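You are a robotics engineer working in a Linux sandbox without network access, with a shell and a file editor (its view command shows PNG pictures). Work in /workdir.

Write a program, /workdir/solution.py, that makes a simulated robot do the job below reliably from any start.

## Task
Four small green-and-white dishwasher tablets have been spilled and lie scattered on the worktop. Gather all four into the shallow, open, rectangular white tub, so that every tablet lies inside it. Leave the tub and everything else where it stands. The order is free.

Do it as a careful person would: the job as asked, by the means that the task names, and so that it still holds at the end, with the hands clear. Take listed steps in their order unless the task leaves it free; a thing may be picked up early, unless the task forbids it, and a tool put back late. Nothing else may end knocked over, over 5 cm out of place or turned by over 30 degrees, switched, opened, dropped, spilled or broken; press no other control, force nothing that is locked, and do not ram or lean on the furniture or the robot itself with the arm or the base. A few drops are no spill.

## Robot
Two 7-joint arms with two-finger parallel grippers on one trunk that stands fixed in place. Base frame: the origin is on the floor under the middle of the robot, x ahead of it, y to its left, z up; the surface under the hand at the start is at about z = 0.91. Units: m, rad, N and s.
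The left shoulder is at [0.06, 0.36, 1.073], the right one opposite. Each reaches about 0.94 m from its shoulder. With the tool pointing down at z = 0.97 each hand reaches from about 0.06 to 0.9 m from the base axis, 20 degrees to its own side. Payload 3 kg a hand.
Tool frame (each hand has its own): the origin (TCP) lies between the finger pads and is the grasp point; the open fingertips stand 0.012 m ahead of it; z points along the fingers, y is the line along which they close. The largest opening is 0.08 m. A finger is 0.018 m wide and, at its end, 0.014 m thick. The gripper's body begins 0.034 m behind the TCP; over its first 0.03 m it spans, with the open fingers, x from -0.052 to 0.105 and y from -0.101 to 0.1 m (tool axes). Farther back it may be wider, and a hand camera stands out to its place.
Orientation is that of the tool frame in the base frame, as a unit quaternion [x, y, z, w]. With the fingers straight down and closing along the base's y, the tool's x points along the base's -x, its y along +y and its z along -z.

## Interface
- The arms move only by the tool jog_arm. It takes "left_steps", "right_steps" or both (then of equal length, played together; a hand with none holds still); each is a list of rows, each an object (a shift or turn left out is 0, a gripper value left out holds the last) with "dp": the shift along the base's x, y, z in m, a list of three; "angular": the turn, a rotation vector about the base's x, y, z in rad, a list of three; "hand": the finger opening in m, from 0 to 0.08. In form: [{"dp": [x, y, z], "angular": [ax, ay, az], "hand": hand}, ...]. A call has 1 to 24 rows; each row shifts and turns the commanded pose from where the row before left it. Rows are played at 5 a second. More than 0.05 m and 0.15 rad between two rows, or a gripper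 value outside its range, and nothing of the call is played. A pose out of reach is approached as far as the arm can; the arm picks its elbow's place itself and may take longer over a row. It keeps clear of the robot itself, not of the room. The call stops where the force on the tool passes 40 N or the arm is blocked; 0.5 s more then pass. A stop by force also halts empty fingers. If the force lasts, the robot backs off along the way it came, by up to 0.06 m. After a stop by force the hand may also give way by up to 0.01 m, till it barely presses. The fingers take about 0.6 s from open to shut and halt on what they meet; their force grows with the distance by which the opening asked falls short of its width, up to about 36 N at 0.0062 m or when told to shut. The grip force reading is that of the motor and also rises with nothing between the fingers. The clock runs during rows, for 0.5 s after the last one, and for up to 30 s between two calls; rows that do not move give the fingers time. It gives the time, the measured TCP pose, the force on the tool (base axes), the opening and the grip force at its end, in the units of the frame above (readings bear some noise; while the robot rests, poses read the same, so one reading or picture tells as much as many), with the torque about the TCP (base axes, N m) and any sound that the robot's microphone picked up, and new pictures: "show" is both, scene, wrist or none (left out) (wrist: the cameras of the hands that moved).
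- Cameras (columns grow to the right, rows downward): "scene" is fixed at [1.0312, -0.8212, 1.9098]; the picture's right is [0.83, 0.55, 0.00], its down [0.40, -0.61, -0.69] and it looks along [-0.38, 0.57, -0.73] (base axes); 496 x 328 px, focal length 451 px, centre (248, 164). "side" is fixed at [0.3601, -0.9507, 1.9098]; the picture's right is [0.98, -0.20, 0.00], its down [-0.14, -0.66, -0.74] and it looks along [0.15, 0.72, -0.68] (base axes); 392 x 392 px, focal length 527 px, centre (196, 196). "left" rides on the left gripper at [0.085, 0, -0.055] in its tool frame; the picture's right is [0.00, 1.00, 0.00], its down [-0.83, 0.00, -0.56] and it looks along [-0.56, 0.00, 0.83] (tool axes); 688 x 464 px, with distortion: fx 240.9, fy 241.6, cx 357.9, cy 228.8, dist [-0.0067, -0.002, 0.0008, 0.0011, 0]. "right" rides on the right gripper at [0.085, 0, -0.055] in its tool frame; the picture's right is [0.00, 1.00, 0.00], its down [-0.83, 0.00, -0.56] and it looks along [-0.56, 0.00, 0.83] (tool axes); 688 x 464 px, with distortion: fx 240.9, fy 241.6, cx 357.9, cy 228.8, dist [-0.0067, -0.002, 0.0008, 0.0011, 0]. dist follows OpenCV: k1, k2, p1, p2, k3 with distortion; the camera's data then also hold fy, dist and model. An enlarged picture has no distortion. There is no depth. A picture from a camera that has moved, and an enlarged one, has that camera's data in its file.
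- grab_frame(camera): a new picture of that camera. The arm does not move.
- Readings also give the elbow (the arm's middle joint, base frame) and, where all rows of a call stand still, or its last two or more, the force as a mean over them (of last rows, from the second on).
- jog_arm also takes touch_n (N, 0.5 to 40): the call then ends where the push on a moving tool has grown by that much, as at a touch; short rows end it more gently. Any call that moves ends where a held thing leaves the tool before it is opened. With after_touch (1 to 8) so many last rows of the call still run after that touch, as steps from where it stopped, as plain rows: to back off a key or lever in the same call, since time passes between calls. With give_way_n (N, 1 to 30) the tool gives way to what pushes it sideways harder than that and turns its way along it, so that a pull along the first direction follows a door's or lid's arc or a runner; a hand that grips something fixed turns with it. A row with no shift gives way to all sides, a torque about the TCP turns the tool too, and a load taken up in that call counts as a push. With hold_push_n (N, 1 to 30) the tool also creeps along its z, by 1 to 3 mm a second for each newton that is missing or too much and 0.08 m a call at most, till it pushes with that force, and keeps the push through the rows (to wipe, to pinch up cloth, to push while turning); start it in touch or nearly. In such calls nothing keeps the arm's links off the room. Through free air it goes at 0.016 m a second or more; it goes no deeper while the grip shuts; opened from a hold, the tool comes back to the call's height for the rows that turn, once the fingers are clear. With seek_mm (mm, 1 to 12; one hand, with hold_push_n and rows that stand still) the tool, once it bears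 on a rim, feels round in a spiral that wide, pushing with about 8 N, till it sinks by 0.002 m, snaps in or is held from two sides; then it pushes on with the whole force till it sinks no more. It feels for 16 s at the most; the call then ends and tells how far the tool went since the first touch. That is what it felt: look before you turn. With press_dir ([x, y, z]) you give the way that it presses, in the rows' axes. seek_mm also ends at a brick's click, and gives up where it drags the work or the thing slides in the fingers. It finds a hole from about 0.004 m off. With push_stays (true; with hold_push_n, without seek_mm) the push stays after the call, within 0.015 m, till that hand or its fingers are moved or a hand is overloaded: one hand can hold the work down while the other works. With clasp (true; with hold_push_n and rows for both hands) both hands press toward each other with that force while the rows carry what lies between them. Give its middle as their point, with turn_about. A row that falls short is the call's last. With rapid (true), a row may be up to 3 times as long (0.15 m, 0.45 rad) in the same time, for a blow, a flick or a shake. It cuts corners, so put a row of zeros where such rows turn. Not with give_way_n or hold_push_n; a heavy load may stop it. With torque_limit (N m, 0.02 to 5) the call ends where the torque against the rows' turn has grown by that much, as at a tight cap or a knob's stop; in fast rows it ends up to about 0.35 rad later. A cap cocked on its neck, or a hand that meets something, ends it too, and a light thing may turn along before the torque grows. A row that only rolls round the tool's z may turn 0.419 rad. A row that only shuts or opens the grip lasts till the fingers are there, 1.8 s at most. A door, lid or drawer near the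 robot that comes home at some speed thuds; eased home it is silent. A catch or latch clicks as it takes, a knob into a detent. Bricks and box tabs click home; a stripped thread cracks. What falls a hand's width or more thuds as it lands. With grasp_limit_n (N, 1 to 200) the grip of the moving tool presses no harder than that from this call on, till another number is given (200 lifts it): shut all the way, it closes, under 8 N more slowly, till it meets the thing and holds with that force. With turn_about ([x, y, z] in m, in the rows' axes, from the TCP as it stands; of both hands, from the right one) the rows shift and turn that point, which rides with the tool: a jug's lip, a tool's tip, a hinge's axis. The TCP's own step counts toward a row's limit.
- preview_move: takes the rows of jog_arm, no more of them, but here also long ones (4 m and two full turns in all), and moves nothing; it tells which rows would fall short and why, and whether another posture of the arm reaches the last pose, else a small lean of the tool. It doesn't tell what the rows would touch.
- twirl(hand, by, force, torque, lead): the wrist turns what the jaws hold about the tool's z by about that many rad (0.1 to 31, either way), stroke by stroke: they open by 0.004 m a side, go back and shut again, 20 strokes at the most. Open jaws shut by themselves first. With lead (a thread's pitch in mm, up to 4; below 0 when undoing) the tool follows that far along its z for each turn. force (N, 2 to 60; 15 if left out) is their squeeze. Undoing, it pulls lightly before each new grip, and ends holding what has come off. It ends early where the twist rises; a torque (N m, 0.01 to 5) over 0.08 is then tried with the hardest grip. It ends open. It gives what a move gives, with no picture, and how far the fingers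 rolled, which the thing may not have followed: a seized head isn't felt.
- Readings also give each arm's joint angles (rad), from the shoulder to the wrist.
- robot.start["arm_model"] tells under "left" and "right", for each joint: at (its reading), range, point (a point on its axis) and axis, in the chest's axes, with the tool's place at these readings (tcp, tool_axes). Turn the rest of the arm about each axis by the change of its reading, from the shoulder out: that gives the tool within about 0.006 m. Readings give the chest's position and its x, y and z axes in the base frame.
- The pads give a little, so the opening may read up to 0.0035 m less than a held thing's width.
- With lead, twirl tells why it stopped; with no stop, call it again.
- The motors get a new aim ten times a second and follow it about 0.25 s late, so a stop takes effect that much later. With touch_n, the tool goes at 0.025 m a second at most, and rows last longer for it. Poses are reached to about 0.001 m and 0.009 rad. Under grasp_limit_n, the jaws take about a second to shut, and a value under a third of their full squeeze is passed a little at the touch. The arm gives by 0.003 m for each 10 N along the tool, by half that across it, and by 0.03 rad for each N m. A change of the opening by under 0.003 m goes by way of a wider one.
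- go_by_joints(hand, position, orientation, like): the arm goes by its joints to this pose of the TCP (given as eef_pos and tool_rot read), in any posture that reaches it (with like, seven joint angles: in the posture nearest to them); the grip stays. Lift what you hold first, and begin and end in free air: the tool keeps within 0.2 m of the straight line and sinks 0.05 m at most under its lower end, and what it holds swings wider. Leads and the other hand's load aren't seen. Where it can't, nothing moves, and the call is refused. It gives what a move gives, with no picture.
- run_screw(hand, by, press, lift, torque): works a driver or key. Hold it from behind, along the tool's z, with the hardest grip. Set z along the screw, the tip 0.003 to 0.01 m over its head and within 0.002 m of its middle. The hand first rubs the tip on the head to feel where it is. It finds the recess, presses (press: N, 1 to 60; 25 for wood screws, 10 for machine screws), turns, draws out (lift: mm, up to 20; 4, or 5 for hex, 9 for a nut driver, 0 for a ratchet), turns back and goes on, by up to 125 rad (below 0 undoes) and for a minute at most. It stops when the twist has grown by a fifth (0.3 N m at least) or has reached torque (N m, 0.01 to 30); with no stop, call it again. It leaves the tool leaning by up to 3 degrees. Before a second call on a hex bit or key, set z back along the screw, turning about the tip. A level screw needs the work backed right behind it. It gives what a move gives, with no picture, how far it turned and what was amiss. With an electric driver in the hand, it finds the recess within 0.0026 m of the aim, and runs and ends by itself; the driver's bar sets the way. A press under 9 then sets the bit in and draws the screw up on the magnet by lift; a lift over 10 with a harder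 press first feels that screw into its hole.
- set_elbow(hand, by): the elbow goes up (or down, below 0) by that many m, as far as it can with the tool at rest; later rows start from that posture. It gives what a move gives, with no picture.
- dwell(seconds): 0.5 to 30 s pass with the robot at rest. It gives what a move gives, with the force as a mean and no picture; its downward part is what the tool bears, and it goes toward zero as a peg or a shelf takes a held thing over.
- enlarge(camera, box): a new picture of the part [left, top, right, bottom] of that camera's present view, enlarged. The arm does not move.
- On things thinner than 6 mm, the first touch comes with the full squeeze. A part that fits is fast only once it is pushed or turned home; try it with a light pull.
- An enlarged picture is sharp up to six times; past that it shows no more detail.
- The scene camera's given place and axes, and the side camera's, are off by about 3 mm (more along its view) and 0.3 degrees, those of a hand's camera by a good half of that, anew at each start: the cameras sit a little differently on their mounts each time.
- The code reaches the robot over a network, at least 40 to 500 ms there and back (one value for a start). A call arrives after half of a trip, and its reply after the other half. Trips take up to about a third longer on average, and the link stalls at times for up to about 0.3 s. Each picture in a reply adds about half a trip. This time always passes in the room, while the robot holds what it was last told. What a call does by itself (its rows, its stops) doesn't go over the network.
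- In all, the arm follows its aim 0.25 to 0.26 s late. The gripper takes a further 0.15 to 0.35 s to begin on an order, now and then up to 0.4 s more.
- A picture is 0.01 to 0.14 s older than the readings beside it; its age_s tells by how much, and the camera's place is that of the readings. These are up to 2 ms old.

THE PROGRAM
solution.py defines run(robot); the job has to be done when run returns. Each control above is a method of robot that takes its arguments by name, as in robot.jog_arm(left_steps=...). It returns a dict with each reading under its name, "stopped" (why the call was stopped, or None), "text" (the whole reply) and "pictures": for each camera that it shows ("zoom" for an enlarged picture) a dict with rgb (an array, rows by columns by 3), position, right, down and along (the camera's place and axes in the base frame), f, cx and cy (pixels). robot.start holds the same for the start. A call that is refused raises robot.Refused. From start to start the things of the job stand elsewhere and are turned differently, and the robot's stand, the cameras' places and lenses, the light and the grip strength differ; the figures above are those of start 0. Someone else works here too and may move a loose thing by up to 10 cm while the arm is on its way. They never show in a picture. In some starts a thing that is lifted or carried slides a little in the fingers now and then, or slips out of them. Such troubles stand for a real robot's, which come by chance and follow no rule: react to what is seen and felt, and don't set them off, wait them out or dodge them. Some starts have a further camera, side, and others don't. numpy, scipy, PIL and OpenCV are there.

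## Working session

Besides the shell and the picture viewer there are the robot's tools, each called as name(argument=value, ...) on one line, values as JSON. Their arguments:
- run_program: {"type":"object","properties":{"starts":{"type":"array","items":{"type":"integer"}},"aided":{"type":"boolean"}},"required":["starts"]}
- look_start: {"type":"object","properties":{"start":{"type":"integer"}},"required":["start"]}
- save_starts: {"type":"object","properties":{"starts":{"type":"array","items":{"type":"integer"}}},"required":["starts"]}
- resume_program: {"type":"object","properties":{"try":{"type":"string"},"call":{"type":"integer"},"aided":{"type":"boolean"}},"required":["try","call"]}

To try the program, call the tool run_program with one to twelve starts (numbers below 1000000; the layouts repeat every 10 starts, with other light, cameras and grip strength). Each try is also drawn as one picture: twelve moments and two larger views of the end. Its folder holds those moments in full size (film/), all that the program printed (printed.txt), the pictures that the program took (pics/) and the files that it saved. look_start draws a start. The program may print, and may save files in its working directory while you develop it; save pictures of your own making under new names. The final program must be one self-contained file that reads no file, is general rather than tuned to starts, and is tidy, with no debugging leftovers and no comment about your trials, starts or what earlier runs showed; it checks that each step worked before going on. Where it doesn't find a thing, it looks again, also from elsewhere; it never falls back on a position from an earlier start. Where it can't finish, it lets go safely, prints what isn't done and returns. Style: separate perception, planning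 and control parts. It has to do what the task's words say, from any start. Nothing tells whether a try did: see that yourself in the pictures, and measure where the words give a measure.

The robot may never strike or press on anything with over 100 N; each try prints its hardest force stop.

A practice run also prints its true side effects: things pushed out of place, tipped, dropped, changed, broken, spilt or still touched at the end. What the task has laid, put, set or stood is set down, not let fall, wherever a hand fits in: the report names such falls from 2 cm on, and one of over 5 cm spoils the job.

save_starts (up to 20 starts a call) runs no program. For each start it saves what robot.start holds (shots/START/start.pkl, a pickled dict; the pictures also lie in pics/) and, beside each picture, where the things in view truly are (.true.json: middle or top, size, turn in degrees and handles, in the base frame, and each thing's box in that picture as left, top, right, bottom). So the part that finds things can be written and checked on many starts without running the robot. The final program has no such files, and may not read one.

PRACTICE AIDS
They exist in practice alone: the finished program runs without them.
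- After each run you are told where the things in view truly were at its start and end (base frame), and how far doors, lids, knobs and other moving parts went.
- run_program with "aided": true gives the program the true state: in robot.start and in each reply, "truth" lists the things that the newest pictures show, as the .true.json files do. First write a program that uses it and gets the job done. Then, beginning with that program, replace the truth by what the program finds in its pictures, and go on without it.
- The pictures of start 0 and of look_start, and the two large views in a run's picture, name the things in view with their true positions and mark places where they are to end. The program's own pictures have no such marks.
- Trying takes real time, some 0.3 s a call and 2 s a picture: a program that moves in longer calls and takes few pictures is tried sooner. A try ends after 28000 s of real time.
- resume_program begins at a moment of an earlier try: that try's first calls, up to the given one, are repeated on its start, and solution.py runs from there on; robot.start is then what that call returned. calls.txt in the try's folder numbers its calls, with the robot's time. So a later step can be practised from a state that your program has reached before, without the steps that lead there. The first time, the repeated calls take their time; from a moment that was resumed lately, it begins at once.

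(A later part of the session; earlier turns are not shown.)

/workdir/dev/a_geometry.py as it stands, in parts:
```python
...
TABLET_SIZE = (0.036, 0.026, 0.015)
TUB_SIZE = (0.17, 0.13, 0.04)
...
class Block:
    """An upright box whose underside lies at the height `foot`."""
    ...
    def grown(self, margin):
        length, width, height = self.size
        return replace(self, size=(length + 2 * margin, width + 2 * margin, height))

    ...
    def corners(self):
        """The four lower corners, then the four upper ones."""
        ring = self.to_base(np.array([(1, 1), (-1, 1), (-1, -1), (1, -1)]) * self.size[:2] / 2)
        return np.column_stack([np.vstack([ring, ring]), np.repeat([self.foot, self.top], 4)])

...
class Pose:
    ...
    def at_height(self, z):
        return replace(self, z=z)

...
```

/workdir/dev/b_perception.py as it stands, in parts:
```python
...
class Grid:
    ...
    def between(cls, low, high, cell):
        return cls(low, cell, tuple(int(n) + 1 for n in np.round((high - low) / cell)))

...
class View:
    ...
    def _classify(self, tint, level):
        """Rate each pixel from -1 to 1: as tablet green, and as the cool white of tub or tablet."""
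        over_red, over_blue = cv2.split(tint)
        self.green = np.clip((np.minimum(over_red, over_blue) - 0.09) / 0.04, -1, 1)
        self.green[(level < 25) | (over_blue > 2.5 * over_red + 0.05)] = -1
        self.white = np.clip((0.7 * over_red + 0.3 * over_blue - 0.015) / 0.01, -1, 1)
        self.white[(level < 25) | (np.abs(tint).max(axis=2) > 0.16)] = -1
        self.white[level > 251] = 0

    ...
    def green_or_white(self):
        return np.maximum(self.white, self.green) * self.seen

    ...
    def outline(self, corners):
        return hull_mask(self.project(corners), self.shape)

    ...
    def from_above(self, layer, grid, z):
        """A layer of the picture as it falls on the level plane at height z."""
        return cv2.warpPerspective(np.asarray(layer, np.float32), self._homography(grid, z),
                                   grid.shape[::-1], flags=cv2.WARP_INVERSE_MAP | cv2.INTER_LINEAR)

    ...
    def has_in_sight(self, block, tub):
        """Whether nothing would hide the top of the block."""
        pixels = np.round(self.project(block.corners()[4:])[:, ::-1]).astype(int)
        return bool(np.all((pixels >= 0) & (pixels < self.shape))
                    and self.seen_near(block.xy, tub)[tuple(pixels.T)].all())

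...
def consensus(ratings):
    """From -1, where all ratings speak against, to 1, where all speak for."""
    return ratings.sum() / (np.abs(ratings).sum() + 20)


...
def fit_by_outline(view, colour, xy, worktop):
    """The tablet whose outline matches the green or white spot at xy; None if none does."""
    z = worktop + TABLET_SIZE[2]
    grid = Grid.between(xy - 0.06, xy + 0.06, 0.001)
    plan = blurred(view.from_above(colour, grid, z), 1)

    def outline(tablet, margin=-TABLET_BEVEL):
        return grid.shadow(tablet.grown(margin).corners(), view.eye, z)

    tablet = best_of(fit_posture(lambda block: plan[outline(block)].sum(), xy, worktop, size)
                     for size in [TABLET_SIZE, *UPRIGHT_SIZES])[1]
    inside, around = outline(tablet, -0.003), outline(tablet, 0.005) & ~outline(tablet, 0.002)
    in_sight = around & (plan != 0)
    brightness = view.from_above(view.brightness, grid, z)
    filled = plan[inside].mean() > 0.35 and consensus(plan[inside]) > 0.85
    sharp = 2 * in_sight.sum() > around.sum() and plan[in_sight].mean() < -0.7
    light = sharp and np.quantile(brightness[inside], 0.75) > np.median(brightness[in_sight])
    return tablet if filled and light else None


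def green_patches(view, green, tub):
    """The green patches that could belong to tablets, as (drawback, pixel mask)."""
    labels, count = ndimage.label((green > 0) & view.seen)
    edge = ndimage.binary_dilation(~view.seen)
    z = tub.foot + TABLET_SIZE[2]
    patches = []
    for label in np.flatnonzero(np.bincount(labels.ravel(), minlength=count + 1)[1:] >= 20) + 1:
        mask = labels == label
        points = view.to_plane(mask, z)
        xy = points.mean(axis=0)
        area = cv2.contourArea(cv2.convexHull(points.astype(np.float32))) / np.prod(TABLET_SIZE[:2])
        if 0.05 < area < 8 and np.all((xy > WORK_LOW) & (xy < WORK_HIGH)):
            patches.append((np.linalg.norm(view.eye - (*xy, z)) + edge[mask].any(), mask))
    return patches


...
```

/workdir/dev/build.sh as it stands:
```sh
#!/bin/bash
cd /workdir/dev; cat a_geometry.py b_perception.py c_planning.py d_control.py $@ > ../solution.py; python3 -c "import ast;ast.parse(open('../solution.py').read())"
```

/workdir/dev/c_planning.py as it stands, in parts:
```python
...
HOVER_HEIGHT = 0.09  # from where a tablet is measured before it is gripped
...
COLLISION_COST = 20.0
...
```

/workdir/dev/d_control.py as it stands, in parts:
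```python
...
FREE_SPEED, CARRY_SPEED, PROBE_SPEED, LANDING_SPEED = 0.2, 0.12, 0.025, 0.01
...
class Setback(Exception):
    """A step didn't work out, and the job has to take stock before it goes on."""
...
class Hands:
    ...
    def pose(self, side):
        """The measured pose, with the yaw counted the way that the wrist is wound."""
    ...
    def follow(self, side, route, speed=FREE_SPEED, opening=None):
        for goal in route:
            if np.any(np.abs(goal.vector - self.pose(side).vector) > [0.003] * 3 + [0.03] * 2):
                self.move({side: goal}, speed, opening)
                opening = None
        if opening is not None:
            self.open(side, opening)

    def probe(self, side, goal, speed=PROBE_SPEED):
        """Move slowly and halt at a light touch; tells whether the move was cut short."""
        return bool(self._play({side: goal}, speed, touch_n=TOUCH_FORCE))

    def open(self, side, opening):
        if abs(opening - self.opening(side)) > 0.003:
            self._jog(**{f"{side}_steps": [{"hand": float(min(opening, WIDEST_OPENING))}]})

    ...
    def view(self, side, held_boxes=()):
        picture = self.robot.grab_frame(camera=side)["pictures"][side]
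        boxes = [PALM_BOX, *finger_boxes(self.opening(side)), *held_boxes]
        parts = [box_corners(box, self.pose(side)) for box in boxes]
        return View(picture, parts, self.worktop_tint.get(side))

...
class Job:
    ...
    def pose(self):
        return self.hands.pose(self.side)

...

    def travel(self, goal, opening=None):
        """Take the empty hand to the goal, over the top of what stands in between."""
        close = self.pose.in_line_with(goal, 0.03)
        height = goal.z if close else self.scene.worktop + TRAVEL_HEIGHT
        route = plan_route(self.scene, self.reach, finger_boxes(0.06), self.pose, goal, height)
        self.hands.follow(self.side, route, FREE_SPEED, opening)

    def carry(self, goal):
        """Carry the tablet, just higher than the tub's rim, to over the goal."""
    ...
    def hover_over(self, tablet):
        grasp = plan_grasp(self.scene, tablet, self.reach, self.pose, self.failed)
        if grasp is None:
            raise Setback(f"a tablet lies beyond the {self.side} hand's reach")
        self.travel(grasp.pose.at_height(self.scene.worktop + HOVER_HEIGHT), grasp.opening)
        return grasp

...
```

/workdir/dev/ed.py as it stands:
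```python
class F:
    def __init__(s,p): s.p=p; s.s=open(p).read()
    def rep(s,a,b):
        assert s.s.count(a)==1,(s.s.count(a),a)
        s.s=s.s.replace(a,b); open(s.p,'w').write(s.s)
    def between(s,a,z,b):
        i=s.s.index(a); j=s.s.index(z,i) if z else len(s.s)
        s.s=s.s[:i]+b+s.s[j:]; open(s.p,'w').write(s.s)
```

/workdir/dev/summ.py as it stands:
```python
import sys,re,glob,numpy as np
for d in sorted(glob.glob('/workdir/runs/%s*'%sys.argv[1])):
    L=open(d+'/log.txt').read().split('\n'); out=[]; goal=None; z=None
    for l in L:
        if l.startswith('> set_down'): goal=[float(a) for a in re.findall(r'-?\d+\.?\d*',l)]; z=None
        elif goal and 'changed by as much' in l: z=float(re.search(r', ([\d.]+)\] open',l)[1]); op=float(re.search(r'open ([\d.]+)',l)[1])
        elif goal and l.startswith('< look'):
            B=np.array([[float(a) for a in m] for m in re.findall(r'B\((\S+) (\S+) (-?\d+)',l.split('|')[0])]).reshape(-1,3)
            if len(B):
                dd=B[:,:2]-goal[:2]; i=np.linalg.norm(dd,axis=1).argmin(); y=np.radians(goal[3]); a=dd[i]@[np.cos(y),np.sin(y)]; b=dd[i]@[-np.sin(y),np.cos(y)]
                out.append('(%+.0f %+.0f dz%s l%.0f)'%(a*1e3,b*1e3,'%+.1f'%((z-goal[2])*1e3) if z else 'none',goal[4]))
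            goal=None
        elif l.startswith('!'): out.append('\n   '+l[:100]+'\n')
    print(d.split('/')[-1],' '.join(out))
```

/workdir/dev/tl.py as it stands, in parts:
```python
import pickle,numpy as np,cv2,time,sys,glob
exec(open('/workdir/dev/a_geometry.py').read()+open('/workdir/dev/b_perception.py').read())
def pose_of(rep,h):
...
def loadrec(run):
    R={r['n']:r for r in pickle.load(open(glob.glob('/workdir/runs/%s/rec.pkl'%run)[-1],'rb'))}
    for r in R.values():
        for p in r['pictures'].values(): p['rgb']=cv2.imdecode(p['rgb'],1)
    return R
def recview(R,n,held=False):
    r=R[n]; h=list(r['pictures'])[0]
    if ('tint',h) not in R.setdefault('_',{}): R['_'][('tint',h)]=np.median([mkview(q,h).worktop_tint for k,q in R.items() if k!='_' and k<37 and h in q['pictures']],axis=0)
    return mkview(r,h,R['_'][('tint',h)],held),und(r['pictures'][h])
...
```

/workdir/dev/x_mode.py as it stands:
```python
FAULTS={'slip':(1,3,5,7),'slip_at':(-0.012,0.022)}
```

```bash
cd /workdir && cat > /tmp/e2.py <<'EOF'
exec(open('/workdir/dev/ed.py').read())
f=F('/workdir/dev/b_perception.py')
f.rep("""        over_red, over_blue = cv2.split(tint)
""","""        over_red, over_blue = cv2.split(tint)
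        self.colourfulness = np.abs(tint).max(axis=2)
""")
f.rep("(np.abs(tint).max(axis=2) > 0.16)","(self.colourfulness > 0.16)")
f.between("    in_sight = around & (plan != 0)","def green_patches","""    in_sight = around & (plan != 0)
    filled = plan[inside].mean() > 0.35 and consensus(plan[inside]) > 0.85
    sharp = 2 * in_sight.sum() > around.sum() and plan[in_sight].mean() < -0.7
    if not (filled and sharp):
        return None
    brightness = view.from_above(view.brightness, grid, z)
    light = np.quantile(brightness[inside], 0.75) > np.median(brightness[in_sight])
    on_worktop = np.median(view.from_above(view.colourfulness, grid, z)[in_sight]) < 0.08
    return tablet if light and on_worktop else None


""")
EOF
python3 /tmp/e2.py; (timeout 550 python3 dev/evtruth.py 008 009 > /tmp/ev8.txt 2>&1 &  timeout 550 python3 dev/evlooks.py 006 007 > /tmp/ev9.txt 2>&1; wait); cat /tmp/ev8.txt /tmp/ev9.txt
```

```text
008_start31 (0.57, -0.07, 0.92) F1/2 F1/0
008_start33 (0.42, -0.0, 0.92) F3/0 F2/1 F2/1 F3/0 F2/0 F2/0
009_start44 (0.68, 0.11, 0.92) pF1/1 pF1/0 pF3/1 #93:MISS pF5/1
009_start44 (0.65, -0.06, 0.92) pF2/0 pF4/3 pF4/1
009_start45 (0.59, -0.1, 0.93) E4/6 F8/35 E1/7 S9/5 E1/7 E1/7 E1/7 E2/8 E1/7 E2/8 E1/7 E2/8 E1/8 E1/6
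009_start45 (0.6, -0.18, 0.92) F2/0 F1/1
009_start45 (0.74, -0.17, 0.93) E4/29 E1/28 E1/29 E1/28
009_start47 (0.59, 0.07, 0.93) E1/1 E1/3 E0/2 E3/1 E1/0
009_start47 (0.66, -0.04, 0.92) F2/1 F1/1 F2/1
009_start47 (0.66, -0.03, 0.93) #352:MISS
007_start130 73 False 32mm 30deg (0.026, 0.015, 0.036) in
007_start130 106 True 5mm 3deg (0.036, 0.015, 0.026) in
007_start352 78 False 27mm 11deg (0.036, 0.015, 0.026) in
007_start685 93 True 11mm 0deg  in
007_start796 77 False 27mm 9deg  in
1 394 [[2.4, 5.0, 8.6, 10.6], [0.6, 1.7, 3.1, 4.0]]
0 144 [[3.5, 8.1, 27.2, 31.8], [1.5, 5.5, 26.9, 41.6]]
113.66950011253357
```

```bash
cd /workdir && cat > /tmp/g.py <<'EOF'
exec(open('/workdir/dev/tl.py').read())
import re,os
cv2.setNumThreads(1)
for d in sorted(sum([glob.glob('/workdir/runs/%s*'%a) for a in sys.argv[1:]],[])):
    run=os.path.basename(d); R=loadrec(run); L=open(d+'/log.txt').read().split('\n'); out=[]; n=0
    for i,l in enumerate(L):
        m=re.search(r'#(\d+)',l)
        if m: n=int(m[1])
        if l.startswith('< look'):
            g=[float(a) for a in re.findall(r'-?\d+\.?\d*',l.split('| tub')[1])]; tub=Block(g[0],g[1],np.radians(g[2]),0.91,TUB_SIZE)
        if l.startswith('> grip'):
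            g=[float(a) for a in re.findall(r'-?\d+\.?\d*',l)]; t=Block(g[0],g[1],np.radians(g[2]),0.91,TABLET_SIZE)
            k=[k for k in range(n+1,n+4) if k in R]
            if k:
                v,_=recview(R,k[0]); out.append('%s%.2f'%('' if v.has_in_sight(t.grown(-0.007),tub) else '~',v.green_or_white[v.outline(t.corners())].mean()))
    print(run,*out)
EOF
(python3 /tmp/g.py 007 008 &  (dev/build.sh z_debug.py; timeout 500 python3 dev/mc.py 60 > /tmp/mc.txt 2>&1); wait); cat /tmp/mc.txt
```

```text
007_start1018 0.62 0.63 0.54 0.70
007_start1129 0.75 0.74 0.67 ~0.89
007_start130 0.71 0.72 ~0.13 0.71
007_start241 0.75 0.77 0.62 0.73
007_start352 0.71 0.69 0.71 0.76
007_start463 0.70 0.68 0.67 0.59
007_start574 0.81 0.78 0.75 0.65
007_start685 0.74 0.70 0.68 ~0.61
007_start796 0.52 0.63 0.66 0.62
007_start907 0.66 ~0.27 0.65 0.76
008_start30 0.70 -0.99 0.66 -0.95 0.52 0.63
008_start31 0.63 -0.37 0.66 0.65 0.49 0.67
008_start33 0.61 0.26 0.52 0.71 0.81 0.62
008_start36 0.68 0.70 -0.61 0.78 0.61
008_start39 0.74 -0.23 0.72 -1.00 0.65 0.91
B(0.793 0.066 -38) B(0.580 -0.184 24) G(P(0.580 -0.184 0.924 y24 l0) 0.052 c-0.07) P(0.732 0.083 0.933 y-38 l18) [ 30.    1.6  30.   10.8  13.8 -18.   -0.5  -0. ]
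B(0.793 0.066 -38) B(0.794 -0.063 53) G(P(0.791 -0.065 0.927 y-157 l-35) 0.055 c67.24) P(0.801 0.089 0.940 y-128 l-10) [-17.3  16.1  17.1  20.   27.1 -25.   -0.6 -60. ]
no release B(0.793 0.066 -38)
no release B(0.793 0.066 -38)
no release B(0.776 -0.116 55)
B(0.739 -0.104 30) B(0.786 0.095 -75) G(P(0.790 0.097 0.927 y30 l26) 0.068 c62.65) P(0.719 -0.071 0.934 y120 l10) [-15.   11.   11.5  13.6  30.  -16.   -2.5 -60. ]
B(0.782 0.090 24) B(0.372 -0.212 -45) G(P(0.372 -0.212 0.924 y-45 l0) 0.052 c0.15) P(0.762 0.046 0.935 y99 l26) [ 30.    1.2  30.    5.9  11.1 -26.   -0.5  -0. ]
B(0.782 0.090 24) B(0.398 -0.120 46) G(P(0.398 -0.120 0.924 y46 l0) 0.052 c-0.01) P(0.789 0.075 0.933 y24 l18) [ 30.    4.3   2.5   9.1   1.5 -18.   -0.5 -60. ]
no release B(0.782 0.090 24)
no release B(0.782 0.090 24)
B(0.630 0.046 -83) B(0.807 -0.293 -31) G(P(0.807 -0.293 0.924 y-31 l0) 0.052 c0.10) P(0.621 -0.007 0.931 y-53 l10) [ 30.    3.8   2.2  11.1  22.1 -10.   -5.7  -0. ]
B(0.762 0.051 36) B(0.554 -0.142 -63) G(P(0.554 -0.142 0.924 y27 l0) 0.062 c0.18) P(0.776 0.032 0.932 y156 l-18) [ 30.   10.3   1.4   7.4   2.8 -18.   -1.5 -60. ]
B(0.642 -0.089 82) B(0.804 0.061 -76) G(P(0.808 0.061 0.927 y-1 l26) 0.068 c54.64) P(0.619 -0.086 0.932 y-8 l18) [ -6.3  13.5  30.    8.1  30.   -8.   -0.2 -60. ]
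no release B(0.784 -0.115 -24)
B(0.790 -0.065 -78) B(0.732 0.087 -76) G(P(0.732 0.087 0.924 y-76 l0) 0.052 c0.42) P(0.800 -0.002 0.933 y-78 l18) [ 20.2   1.6   2.3  10.8  17.7 -18.   -0.7  -0. ]
no release B(0.795 -0.048 48)
no release B(0.771 0.048 -83)
graspgap walls tablets body clutter -tilt -time -rise
[[-17.3   1.2   1.4   4.2   1.5 -26.   -7.9 -60. ]
 [ 17.3   4.7   4.    7.3  17.3 -18.   -5.2 -60. ]
 [ 21.7   9.6   6.2   9.4  21.3 -16.   -2.5 -60. ]
 [ 30.   12.9   8.6  12.5  25.1   0.   -0.5   0. ]
 [ 30.   13.4  12.7  12.5  30.   -0.   -0.1  -0. ]]
```

```bash
cd /workdir && cat > /tmp/e3.py <<'EOF'
exec(open('/workdir/dev/ed.py').read())
f=F('/workdir/dev/d_control.py')
f.rep('''    def travel(self, goal, opening=None):
        """Take the empty hand to the goal, over the top of what stands in between."""
''','''    def travel(self, goal, opening=None, tight=False):
        """Take the empty hand over the clutter to the goal; into a tight spot it feels its way."""
''')
f.rep('''        self.hands.follow(self.side, route, FREE_SPEED, opening)

''','''        self.hands.follow(self.side, route[:-1] if tight else route, FREE_SPEED, opening)
        if tight and self.hands.probe(self.side, goal):
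            self.failed.append(goal)
            raise Setback("the hand touched something in a tight spot")

''')
f.rep('''        self.travel(grasp.pose.at_height(self.scene.worktop + HOVER_HEIGHT), grasp.opening)
''','''        self.travel(grasp.pose.at_height(self.scene.worktop + HOVER_HEIGHT), grasp.opening,
                    tight=grasp.cost > COLLISION_COST)
''')
EOF
python3 /tmp/e3.py; echo "FAULTS={'slip':(1,3,6),'slip_at':(0.025,0.09)}" > dev/x_mode.py; dev/build.sh x_mode.py y_faults.py z_debug.py; awk 'length>100' dev/[a-d]_*.py
```

```text
(no output)
```

run_program(starts=[50,52,54,58], aided=true)

```text
start 50: the program ran to its end; ended at 262 s after 150 calls; force stops 0; side effects: none; picture: runs/010_start50/film.png
truly, at the start (base frame, m): dishwasher tablet middle [0.804, -0.283, 0.917], turned -134.0 degrees; tablet tub middle [0.773, 0.059, 0.93], turned 114.0 degrees; dishwasher tablet middle [0.516, -0.255, 0.917], turned -99.0 degrees; dishwasher tablet middle [0.617, 0.076, 0.917], turned -176.0 degrees; dishwasher tablet middle [0.449, -0.055, 0.917], turned 50.0 degrees; tumbler middle [0.685, 0.215, 0.956], turned -90.0 degrees; mug middle [0.688, 0.325, 0.965], turned -150.0 degrees
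truly, at the end (base frame, m): dishwasher tablet middle [0.739, 0.081, 0.921], turned -95.0 degrees; tablet tub middle [0.773, 0.059, 0.93], turned 114.0 degrees; dishwasher tablet middle [0.725, 0.037, 0.921], turned -155.0 degrees; dishwasher tablet middle [0.816, 0.078, 0.921], turned -155.0 degrees; dishwasher tablet middle [0.77, 0.05, 0.921], turned 25.0 degrees; measuring jug middle [0.725, 0.485, 0.982], turned -130.0 degrees; mug middle [0.688, 0.325, 0.965], turned -150.0 degrees; tumbler middle [0.685, 0.215, 0.956], turned -90.0 degrees
truly, parts that move: dial turns from 0 (shut) to 355 (open) degrees: 0 at the start, 0 to 0 on the way, 0 at the end; kettle switch turns from 0 (shut) to 14 (open) degrees: 0 at the start, 0 to 0 on the way, 0 at the end; kettle lid turns from 0 (shut) to 82 (open) degrees: -0 at the start, -0 to -0 on the way, -0 at the end; spray bottle trigger turns from 0 (shut) to 20 (open) degrees: -0 at the start, -0 to -0 on the way, -0 at the end; wide unit top drawer slides from 0 (shut) to 420 (open) mm: 0 at the start, 0 to 0 on the way, 0 at the end; wide unit middle drawer slides from 0 (shut) to 420 (open) mm: 0 at the start, 0 to 0 on the way, 0 at the end; soap pump slides from 0 (shut) to 13 (open) mm: -0 at the start, -0 to -0 on the way, -0 at the end
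FAULT slip 0.070 outside the rim
Trying again: made-up slip.
FAULT slip 0.056 outside the rim
Trying again: made-up slip.
FAULT slip 0.077 outside the rim
Trying again: made-up slip.
All 4 tablets lie in the tub.

start 52: the program ran to its end; ended at 247 s after 143 calls; force stops 0; side effects: none; picture: runs/010_start52/film.png
truly, at the start (base frame, m): dishwasher tablet middle [0.612, -0.291, 0.917], turned -101.0 degrees; tablet tub middle [0.699, 0.019, 0.93], turned 107.0 degrees; dishwasher tablet middle [0.387, 0.007, 0.917], turned -70.0 degrees; dishwasher tablet middle [0.503, 0.02, 0.917], turned -147.0 degrees; dishwasher tablet middle [0.42, 0.112, 0.917], turned -28.0 degrees; mug middle [0.638, 0.275, 0.965], turned -150.0 degrees; tumbler middle [0.635, 0.165, 0.956], turned -90.0 degrees; measuring jug middle [0.675, 0.435, 0.982], turned -130.0 degrees; cereal bowl middle [0.79, 0.26, 0.944], turned -90.0 degrees; teaspoon middle [0.788, 0.425, 0.917], turned -86.0 degrees; kettle switch middle [0.834, 0.432, 0.948], turned to 0.0 degrees (shut 0.0, open 14.0); spray bottle trigger middle [1.003, 0.199, 1.135], turned to -0.0 degrees (shut 0.0, open 20.0); kettle lid middle [0.931, 0.484, 1.125], turned to -0.0 degrees (shut 0.0, open 82.0); lid middle [1.015, 0.275, 1.12], turned -90.0 degrees; dial middle [0.748, 0.56, 0.958], turned to 0.0 degrees (shut 0.0, open 355.0); dish brush middle [0.9, 0.13, 0.93], turned -84.0 degrees
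truly, at the end (base frame, m): dishwasher tablet middle [0.69, 0.049, 0.921], turned -71.0 degrees; tablet tub middle [0.699, 0.019, 0.93], turned 107.0 degrees; dishwasher tablet middle [0.71, -0.013, 0.921], turned -73.0 degrees; dishwasher tablet middle [0.651, 0.005, 0.921], turned -163.0 degrees; dishwasher tablet middle [0.749, 0.034, 0.921], turned -73.0 degrees; measuring jug middle [0.675, 0.435, 0.982], turned -130.0 degrees; mug middle [0.638, 0.275, 0.965], turned -150.0 degrees; dial middle [0.748, 0.56, 0.958], turned to 0.0 degrees (shut 0.0, open 355.0); kitchen timer middle [0.748, 0.56, 0.927], turned -90.0 degrees; tumbler middle [0.635, 0.165, 0.956], turned -90.0 degrees
truly, parts that move: kettle switch turns from 0 (shut) to 14 (open) degrees: 0 at the start, 0 to 0 on the way, 0 at the end; spray bottle trigger turns from 0 (shut) to 20 (open) degrees: -0 at the start, -0 to -0 on the way, -0 at the end; kettle lid turns from 0 (shut) to 82 (open) degrees: -0 at the start, -0 to -0 on the way, -0 at the end; dial turns from 0 (shut) to 355 (open) degrees: 0 at the start, 0 to 0 on the way, 0 at the end; wide unit top drawer slides from 0 (shut) to 420 (open) mm: 0 at the start, 0 to 0 on the way, 0 at the end; wide unit middle drawer slides from 0 (shut) to 420 (open) mm: 0 at the start, 0 to 0 on the way, 0 at the end
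FAULT slip 0.037 outside the rim
Trying again: made-up slip.
FAULT slip 0.059 outside the rim
Trying again: made-up slip.
FAULT slip 0.042 outside the rim
Trying again: made-up slip.
All 4 tablets lie in the tub.

start 54: the program ran to its end; ended at 248 s after 151 calls; force stops 0; side effects: none; picture: runs/010_start54/film.png
truly, at the start (base frame, m): dishwasher tablet middle [0.618, -0.076, 0.917], turned 156.0 degrees; tablet tub middle [0.759, 0.028, 0.93], turned 138.0 degrees; dishwasher tablet middle [0.712, -0.187, 0.917], turned -78.0 degrees; dishwasher tablet middle [0.529, 0.059, 0.917], turned 64.0 degrees; dishwasher tablet middle [0.405, 0.263, 0.917], turned -80.0 degrees; tumbler middle [0.685, 0.215, 0.956], turned -90.0 degrees; mug middle [0.688, 0.325, 0.965], turned -150.0 degrees; measuring jug middle [0.725, 0.485, 0.982], turned -130.0 degrees; cereal bowl middle [0.84, 0.31, 0.944], turned -90.0 degrees
truly, at the end (base frame, m): dishwasher tablet middle [0.794, 0.064, 0.921], turned -58.0 degrees; tablet tub middle [0.759, 0.028, 0.93], turned 138.0 degrees; dishwasher tablet middle [0.722, -0.012, 0.921], turned -42.0 degrees; dishwasher tablet middle [0.736, 0.047, 0.921], turned 47.0 degrees; dishwasher tablet middle [0.768, 0.017, 0.921], turned -42.0 degrees; measuring jug middle [0.725, 0.485, 0.982], turned -130.0 degrees; mug middle [0.688, 0.325, 0.965], turned -150.0 degrees; tumbler middle [0.685, 0.215, 0.956], turned -90.0 degrees
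truly, parts that move: dial turns from 0 (shut) to 355 (open) degrees: 0 at the start, 0 to 0 on the way, 0 at the end; kettle switch turns from 0 (shut) to 14 (open) degrees: 0 at the start, 0 to 0 on the way, 0 at the end; kettle lid turns from 0 (shut) to 82 (open) degrees: -0 at the start, -0 to -0 on the way, -0 at the end; spray bottle trigger turns from 0 (shut) to 20 (open) degrees: -0 at the start, -0 to -0 on the way, -0 at the end; wide unit top drawer slides from 0 (shut) to 420 (open) mm: 0 at the start, 0 to 0 on the way, 0 at the end; wide unit middle drawer slides from 0 (shut) to 420 (open) mm: 0 at the start, 0 to 0 on the way, 0 at the end
FAULT slip 0.027 outside the rim
Trying again: made-up slip.
FAULT slip 0.025 outside the rim
Trying again: made-up slip.
FAULT slip 0.066 outside the rim
Trying again: made-up slip.
All 4 tablets lie in the tub.

start 58: the program ran to its end; ended at 259 s after 143 calls; force stops 0; side effects: none; picture: runs/010_start58/film.png
truly, at the start (base frame, m): dishwasher tablet middle [0.608, -0.296, 0.917], turned 144.0 degrees; tablet tub middle [0.771, 0.014, 0.93], turned -51.0 degrees; dishwasher tablet middle [0.524, -0.149, 0.917], turned -143.0 degrees; dishwasher tablet middle [0.484, 0.0, 0.917], turned -171.0 degrees; dishwasher tablet middle [0.405, -0.002, 0.917], turned -85.0 degrees; tumbler middle [0.685, 0.215, 0.956], turned -90.0 degrees; mug middle [0.688, 0.325, 0.965], turned -150.0 degrees; cereal bowl middle [0.84, 0.31, 0.944], turned -90.0 degrees; measuring jug middle [0.725, 0.485, 0.982], turned -130.0 degrees
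truly, at the end (base frame, m): dishwasher tablet middle [0.8, 0.042, 0.921], turned 26.0 degrees; tablet tub middle [0.771, 0.014, 0.93], turned -51.0 degrees; dishwasher tablet middle [0.79, -0.01, 0.921], turned 159.0 degrees; dishwasher tablet middle [0.73, -0.02, 0.921], turned -142.0 degrees; dishwasher tablet middle [0.741, 0.031, 0.921], turned -51.0 degrees; measuring jug middle [0.725, 0.485, 0.982], turned -130.0 degrees; mug middle [0.688, 0.325, 0.965], turned -150.0 degrees; tumbler middle [0.685, 0.215, 0.956], turned -90.0 degrees
truly, parts that move: kettle switch turns from 0 (shut) to 14 (open) degrees: 0 at the start, 0 to 0 on the way, 0 at the end; dial turns from 0 (shut) to 355 (open) degrees: 0 at the start, 0 to 0 on the way, 0 at the end; kettle lid turns from 0 (shut) to 82 (open) degrees: -0 at the start, -0 to -0 on the way, -0 at the end; wide unit top drawer slides from 0 (shut) to 420 (open) mm: 0 at the start, 0 to 0 on the way, 0 at the end; wide unit middle drawer slides from 0 (shut) to 420 (open) mm: 0 at the start, 0 to 0 on the way, 0 at the end
FAULT slip 0.037 outside the rim
Trying again: made-up slip.
FAULT slip 0.067 outside the rim
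Trying again: made-up slip.
FAULT slip 0.089 outside the rim
Trying again: made-up slip.
All 4 tablets lie in the tub.
```

```bash
cd /workdir && python3 dev/summ.py 010 | grep -v '^$' | grep -v made-up; grep -h '^> grip' runs/010_start5*/log.txt | grep '(0.0' ; echo "FAULTS={'slip':(1,4),'slip_at':(-0.012,0.022)}" > dev/x_mode.py; dev/build.sh x_mode.py y_faults.py z_debug.py
```

```text
010_start50 
 (-4 -1 dz-0.5 l0) 
 (-1 +0 dz+0.3 l10) (+0 -1 dz+0.2 l10) 
 (+3 +0 dz-0.1 l10)
010_start52 
 (+0 +0 dz+0.4 l0) 
 (-1 +0 dz+0.5 l0) (+1 +1 dz+0.7 l0) 
 (+1 -4 dz-0.4 l0)
010_start54 
 (+1 -1 dz+2.5 l0) 
 (-1 +1 dz+0.5 l0) (-1 -1 dz-0.3 l0) 
 (-8 -2 dz+1.3 l-18)
010_start58 
 (+0 +2 dz+0.4 l0) 
 (-1 -1 dz+2.6 l0) (+4 -3 dz-0.1 l10) 
 (+3 -1 dz+3.2 l-18)
```

run_program(starts=[42,44,45,47,43], aided=true)

```text
start 42: the program ran to its end; ended at 166 s after 100 calls; force stops 0; side effects: tablet was dropped, not set down; dishwasher tablet was let fall 2 cm into its place; dishwasher tablet was let fall 6 cm into its place; picture: runs/011_start42/film.png
truly, at the start (base frame, m): dishwasher tablet middle [0.612, -0.291, 0.917], turned -101.0 degrees; tablet tub middle [0.699, 0.019, 0.93], turned 107.0 degrees; dishwasher tablet middle [0.387, 0.007, 0.917], turned -70.0 degrees; dishwasher tablet middle [0.503, 0.02, 0.917], turned -147.0 degrees; dishwasher tablet middle [0.42, 0.112, 0.917], turned -27.0 degrees; mug middle [0.638, 0.275, 0.965], turned -150.0 degrees; tumbler middle [0.635, 0.165, 0.956], turned -90.0 degrees; measuring jug middle [0.675, 0.435, 0.982], turned -130.0 degrees; cereal bowl middle [0.79, 0.26, 0.944], turned -90.0 degrees; kettle lid middle [0.931, 0.485, 1.125], turned to -0.0 degrees (shut 0.0, open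 82.0); spray bottle trigger middle [1.002, 0.199, 1.135], turned to -0.0 degrees (shut 0.0, open 20.0); teaspoon middle [0.788, 0.425, 0.917], turned -86.0 degrees; kettle switch middle [0.833, 0.433, 0.948], turned to 0.0 degrees (shut 0.0, open 14.0); lid middle [1.015, 0.275, 1.12], turned -90.0 degrees
truly, at the end (base frame, m): dishwasher tablet middle [0.673, -0.04, 0.932], turned -95.0 degrees; tablet tub middle [0.699, 0.019, 0.93], turned 107.0 degrees; dishwasher tablet middle [0.71, -0.009, 0.921], turned -74.0 degrees; dishwasher tablet middle [0.749, 0.032, 0.921], turned -163.0 degrees; dishwasher tablet middle [0.627, 0.044, 0.927], turned 12.0 degrees; measuring jug middle [0.675, 0.435, 0.982], turned -130.0 degrees; mug middle [0.638, 0.275, 0.965], turned -150.0 degrees; tumbler middle [0.635, 0.165, 0.956], turned -90.0 degrees; kitchen timer middle [0.748, 0.56, 0.927], turned -90.0 degrees
truly, parts that move: kettle lid turns from 0 (shut) to 82 (open) degrees: -0 at the start, -0 to -0 on the way, -0 at the end; spray bottle trigger turns from 0 (shut) to 20 (open) degrees: -0 at the start, -0 to -0 on the way, -0 at the end; kettle switch turns from 0 (shut) to 14 (open) degrees: 0 at the start, 0 to 0 on the way, 0 at the end; dial turns from 0 (shut) to 355 (open) degrees: 0 at the start, 0 to 0 on the way, 0 at the end; wide unit top drawer slides from 0 (shut) to 420 (open) mm: 0 at the start, 0 to 0 on the way, 0 at the end; wide unit middle drawer slides from 0 (shut) to 420 (open) mm: 0 at the start, 0 to 0 on the way, 0 at the end; soap pump slides from 0 (shut) to 13 (open) mm: -0 at the start, -0 to -0 on the way, -0 at the end
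FAULT slip -0.003 outside the rim
Trying again: made-up slip.
FAULT slip -0.004 outside the rim
Trying again: made-up slip.
All 4 tablets lie in the tub.

start 44: the program ran to its end; ended at 249 s after 135 calls; force stops 0; side effects: none; picture: runs/011_start44/film.png
truly, at the start (base frame, m): dishwasher tablet middle [0.618, -0.076, 0.917], turned 156.0 degrees; tablet tub middle [0.759, 0.028, 0.93], turned 138.0 degrees; dishwasher tablet middle [0.712, -0.187, 0.917], turned -78.0 degrees; dishwasher tablet middle [0.529, 0.059, 0.917], turned 64.0 degrees; dishwasher tablet middle [0.405, 0.263, 0.917], turned -80.0 degrees; tumbler middle [0.685, 0.215, 0.956], turned -90.0 degrees; mug middle [0.688, 0.325, 0.965], turned -150.0 degrees; measuring jug middle [0.725, 0.485, 0.982], turned -130.0 degrees; cereal bowl middle [0.84, 0.31, 0.944], turned -90.0 degrees; teaspoon middle [0.838, 0.475, 0.917], turned -86.0 degrees; kettle switch middle [0.884, 0.482, 0.948], turned to 0.0 degrees (shut 0.0, open 14.0); dish brush middle [0.95, 0.18, 0.93], turned -84.0 degrees
truly, at the end (base frame, m): dishwasher tablet middle [0.758, 0.005, 0.921], turned 137.0 degrees; tablet tub middle [0.759, 0.028, 0.93], turned 138.0 degrees; dishwasher tablet middle [0.725, -0.01, 0.927], turned -57.0 degrees; dishwasher tablet middle [0.736, 0.046, 0.921], turned 48.0 degrees; dishwasher tablet middle [0.789, 0.05, 0.921], turned -13.0 degrees; measuring jug middle [0.725, 0.485, 0.982], turned -130.0 degrees; mug middle [0.688, 0.325, 0.965], turned -150.0 degrees; tumbler middle [0.685, 0.215, 0.956], turned -90.0 degrees
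truly, parts that move: kettle switch turns from 0 (shut) to 14 (open) degrees: 0 at the start, 0 to 0 on the way, 0 at the end; dial turns from 0 (shut) to 355 (open) degrees: 0 at the start, 0 to 0 on the way, 0 at the end; kettle lid turns from 0 (shut) to 82 (open) degrees: -0 at the start, -0 to -0 on the way, -0 at the end; spray bottle trigger turns from 0 (shut) to 20 (open) degrees: -0 at the start, -0 to -0 on the way, -0 at the end; wide unit top drawer slides from 0 (shut) to 420 (open) mm: 0 at the start, 0 to 0 on the way, 0 at the end; wide unit middle drawer slides from 0 (shut) to 420 (open) mm: 0 at the start, 0 to 0 on the way, 0 at the end
FAULT slip 0.012 outside the rim
Trying again: made-up slip.
FAULT slip 0.006 outside the rim
Trying again: made-up slip.
All 4 tablets lie in the tub.

start 45: the program ran to its end; ended at 221 s after 123 calls; force stops 0; side effects: none; picture: runs/011_start45/film.png
truly, at the start (base frame, m): dishwasher tablet middle [0.778, -0.175, 0.917], turned -105.0 degrees; tablet tub middle [0.67, -0.076, 0.93], turned -172.0 degrees; dishwasher tablet middle [0.546, -0.212, 0.917], turned 92.0 degrees; dishwasher tablet middle [0.487, -0.147, 0.917], turned -11.0 degrees; dishwasher tablet middle [0.506, -0.082, 0.917], turned 66.0 degrees; tumbler middle [0.635, 0.165, 0.956], turned -90.0 degrees; mug middle [0.638, 0.275, 0.965], turned -150.0 degrees; cereal bowl middle [0.79, 0.26, 0.944], turned -90.0 degrees
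truly, at the end (base frame, m): dishwasher tablet middle [0.638, -0.085, 0.921], turned -81.0 degrees; tablet tub middle [0.67, -0.076, 0.93], turned -171.0 degrees; dishwasher tablet middle [0.663, -0.025, 0.921], turned 98.0 degrees; dishwasher tablet middle [0.706, -0.073, 0.932], turned 7.0 degrees; dishwasher tablet middle [0.68, -0.13, 0.921], turned 98.0 degrees; measuring jug middle [0.675, 0.435, 0.982], turned -130.0 degrees; mug middle [0.638, 0.275, 0.965], turned -150.0 degrees; dial middle [0.748, 0.56, 0.958], turned to 0.0 degrees (shut 0.0, open 355.0); kitchen timer middle [0.748, 0.56, 0.927], turned -90.0 degrees; tumbler middle [0.635, 0.165, 0.956], turned -90.0 degrees
truly, parts that move: dial turns from 0 (shut) to 355 (open) degrees: 0 at the start, 0 to 0 on the way, 0 at the end; kettle switch turns from 0 (shut) to 14 (open) degrees: 0 at the start, 0 to 0 on the way, 0 at the end; kettle lid turns from 0 (shut) to 82 (open) degrees: -0 at the start, -0 to -0 on the way, -0 at the end; spray bottle trigger turns from 0 (shut) to 20 (open) degrees: -0 at the start, -0 to -0 on the way, -0 at the end; wide unit top drawer slides from 0 (shut) to 420 (open) mm: 0 at the start, 0 to 0 on the way, 0 at the end; soap pump slides from 0 (shut) to 13 (open) mm: -0 at the start, -0 to -0 on the way, -0 at the end
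FAULT slip 0.000 outside the rim
Trying again: made-up slip.
FAULT slip 0.022 outside the rim
Trying again: made-up slip.
All 4 tablets lie in the tub.

start 47: the program ran to its end; ended at 901 s after 475 calls; force stops 0; side effects: tablet tub was pushed out of place; tablet tub is still touched; tablet is still touched; picture: runs/011_start47/film.png
truly, at the start (base frame, m): dishwasher tablet middle [0.745, -0.308, 0.917], turned -14.0 degrees; tablet tub middle [0.687, 0.046, 0.93], turned 77.0 degrees; dishwasher tablet middle [0.729, -0.152, 0.917], turned -117.0 degrees; dishwasher tablet middle [0.537, 0.155, 0.917], turned -171.0 degrees; dishwasher tablet middle [0.567, 0.297, 0.917], turned 136.0 degrees; tumbler middle [0.685, 0.215, 0.956], turned -90.0 degrees; mug middle [0.688, 0.325, 0.965], turned -150.0 degrees; measuring jug middle [0.725, 0.485, 0.982], turned -130.0 degrees; mug middle [0.701, -0.401, 0.772], turned 29.0 degrees; cereal bowl middle [0.84, 0.31, 0.944], turned -90.0 degrees
truly, at the end (base frame, m): dishwasher tablet middle [0.25, -0.001, 0.896], turned 76.0 degrees; tablet tub middle [0.172, 0.006, 0.908], turned 166.0 degrees; dishwasher tablet middle [0.729, -0.152, 0.917], turned -117.0 degrees; dishwasher tablet middle [0.162, -0.052, 0.91], turned -159.0 degrees; dishwasher tablet middle [0.18, 0.053, 0.9], turned -104.0 degrees; measuring jug middle [0.725, 0.485, 0.982], turned -130.0 degrees; wide unit top drawer middle [0.596, 0.092, 0.729], slid to 0.0 (shut 0.0, open 0.42); mug middle [0.688, 0.325, 0.965], turned -150.0 degrees; tumbler middle [0.685, 0.215, 0.956], turned -90.0 degrees
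truly, parts that move: dial turns from 0 (shut) to 355 (open) degrees: 0 at the start, 0 to 0 on the way, 0 at the end; kettle switch turns from 0 (shut) to 14 (open) degrees: 0 at the start, 0 to 0 on the way, 0 at the end; kettle lid turns from 0 (shut) to 82 (open) degrees: -0 at the start, -0 to -0 on the way, -0 at the end; spray bottle trigger turns from 0 (shut) to 20 (open) degrees: -0 at the start, -0 to -0 on the way, -0 at the end; wide unit top drawer slides from 0 (shut) to 420 (open) mm: 0 at the start, 0 to 0 on the way, 0 at the end; wide unit middle drawer slides from 0 (shut) to 420 (open) mm: 0 at the start, 0 to 0 on the way, 0 at the end; soap pump slides from 0 (shut) to 13 (open) mm: -0 at the start, -0 to -0 on the way, -0 at the end
FAULT slip 0.009 outside the rim
Trying again: made-up slip.
FAULT slip 0.020 outside the rim
Trying again: made-up slip.
Trying again: the tub is no longer where it was seen.
Trying again: the tablet didn't come to rest at the expected height.
Trying again: the tablet didn't come to rest at the expected height.
Trying again: the tablet didn't come to rest at the expected height.
Trying again: the tablet didn't come to rest at the expected height.
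Trying again: the tablet didn't come to rest at the expected height.
Trying again: the tablet didn't come to rest at the expected height.
Trying again: the tablet didn't come to rest at the expected height.
Trying again: the tablet didn't come to rest at the expected height.
Trying again: the tablet didn't come to rest at the expected height.
Trying again: the tablet didn't come to rest at the expected height.
Trying again: the tablet didn't come to rest at the expected height.
Trying again: the tablet didn't come to rest at the expected height.
Trying again: the tablet didn't come to rest at the expected height.
Trying again: the tablet didn't come to rest at the expected height.
Trying again: the tablet didn't come to rest at the expected height.
Trying again: the tablet didn't come to rest at the expected height.
Trying again: the tablet didn't come to rest at the expected height.
Trying again: the tablet didn't come to rest at the expected height.
Trying again: the tablet didn't come to rest at the expected height.
Trying again: the tablet didn't come to rest at the expected height.
Trying again: the tablet didn't come to rest at the expected height.
Trying again: the tablet didn't come to rest at the expected height.
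Trying again: the tablet didn't come to rest at the expected height.
Trying again: the tablet didn't come to rest at the expected height.
Trying again: the tablet didn't come to rest at the expected height.
Trying again: the tablet didn't come to rest at the expected height.
Trying again: the tablet didn't come to rest at the expected height.
Not done: the hands could not be emptied and brought to rest.
Not done: 0 of 4 tablets were found in the tub, and 2 on the worktop.

start 43: the program ran to its end; ended at 278 s after 168 calls; force stops 0; side effects: none; picture: runs/011_start43/film.png
truly, at the start (base frame, m): dishwasher tablet middle [0.777, -0.274, 0.917], turned 124.0 degrees; tablet tub middle [0.631, -0.058, 0.93], turned -163.0 degrees; dishwasher tablet middle [0.606, -0.285, 0.917], turned 11.0 degrees; dishwasher tablet middle [0.392, 0.091, 0.917], turned -174.0 degrees; dishwasher tablet middle [0.424, 0.211, 0.917], turned 156.0 degrees; tumbler middle [0.685, 0.215, 0.956], turned -90.0 degrees; mug middle [0.688, 0.325, 0.965], turned -150.0 degrees; cereal bowl middle [0.84, 0.31, 0.944], turned -90.0 degrees; measuring jug middle [0.725, 0.485, 0.982], turned -130.0 degrees
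truly, at the end (base frame, m): dishwasher tablet middle [0.643, -0.098, 0.921], turned 122.0 degrees; tablet tub middle [0.631, -0.058, 0.93], turned -163.0 degrees; dishwasher tablet middle [0.613, -0.001, 0.932], turned -74.0 degrees; dishwasher tablet middle [0.602, -0.066, 0.921], turned -163.0 degrees; dishwasher tablet middle [0.664, -0.046, 0.921], turned -163.0 degrees; measuring jug middle [0.725, 0.485, 0.982], turned -130.0 degrees; mug middle [0.688, 0.325, 0.965], turned -150.0 degrees; tumbler middle [0.685, 0.215, 0.956], turned -90.0 degrees
truly, parts that move: dial turns from 0 (shut) to 355 (open) degrees: 0 at the start, 0 to 0 on the way, 0 at the end; kettle switch turns from 0 (shut) to 14 (open) degrees: 0 at the start, 0 to 0 on the way, 0 at the end; kettle lid turns from 0 (shut) to 82 (open) degrees: -0 at the start, -0 to -0 on the way, -0 at the end; wide unit top drawer slides from 0 (shut) to 420 (open) mm: 0 at the start, 0 to 0 on the way, 0 at the end
FAULT slip -0.005 outside the rim
Trying again: made-up slip.
FAULT slip 0.008 outside the rim
Trying again: made-up slip.
All 4 tablets lie in the tub.
```

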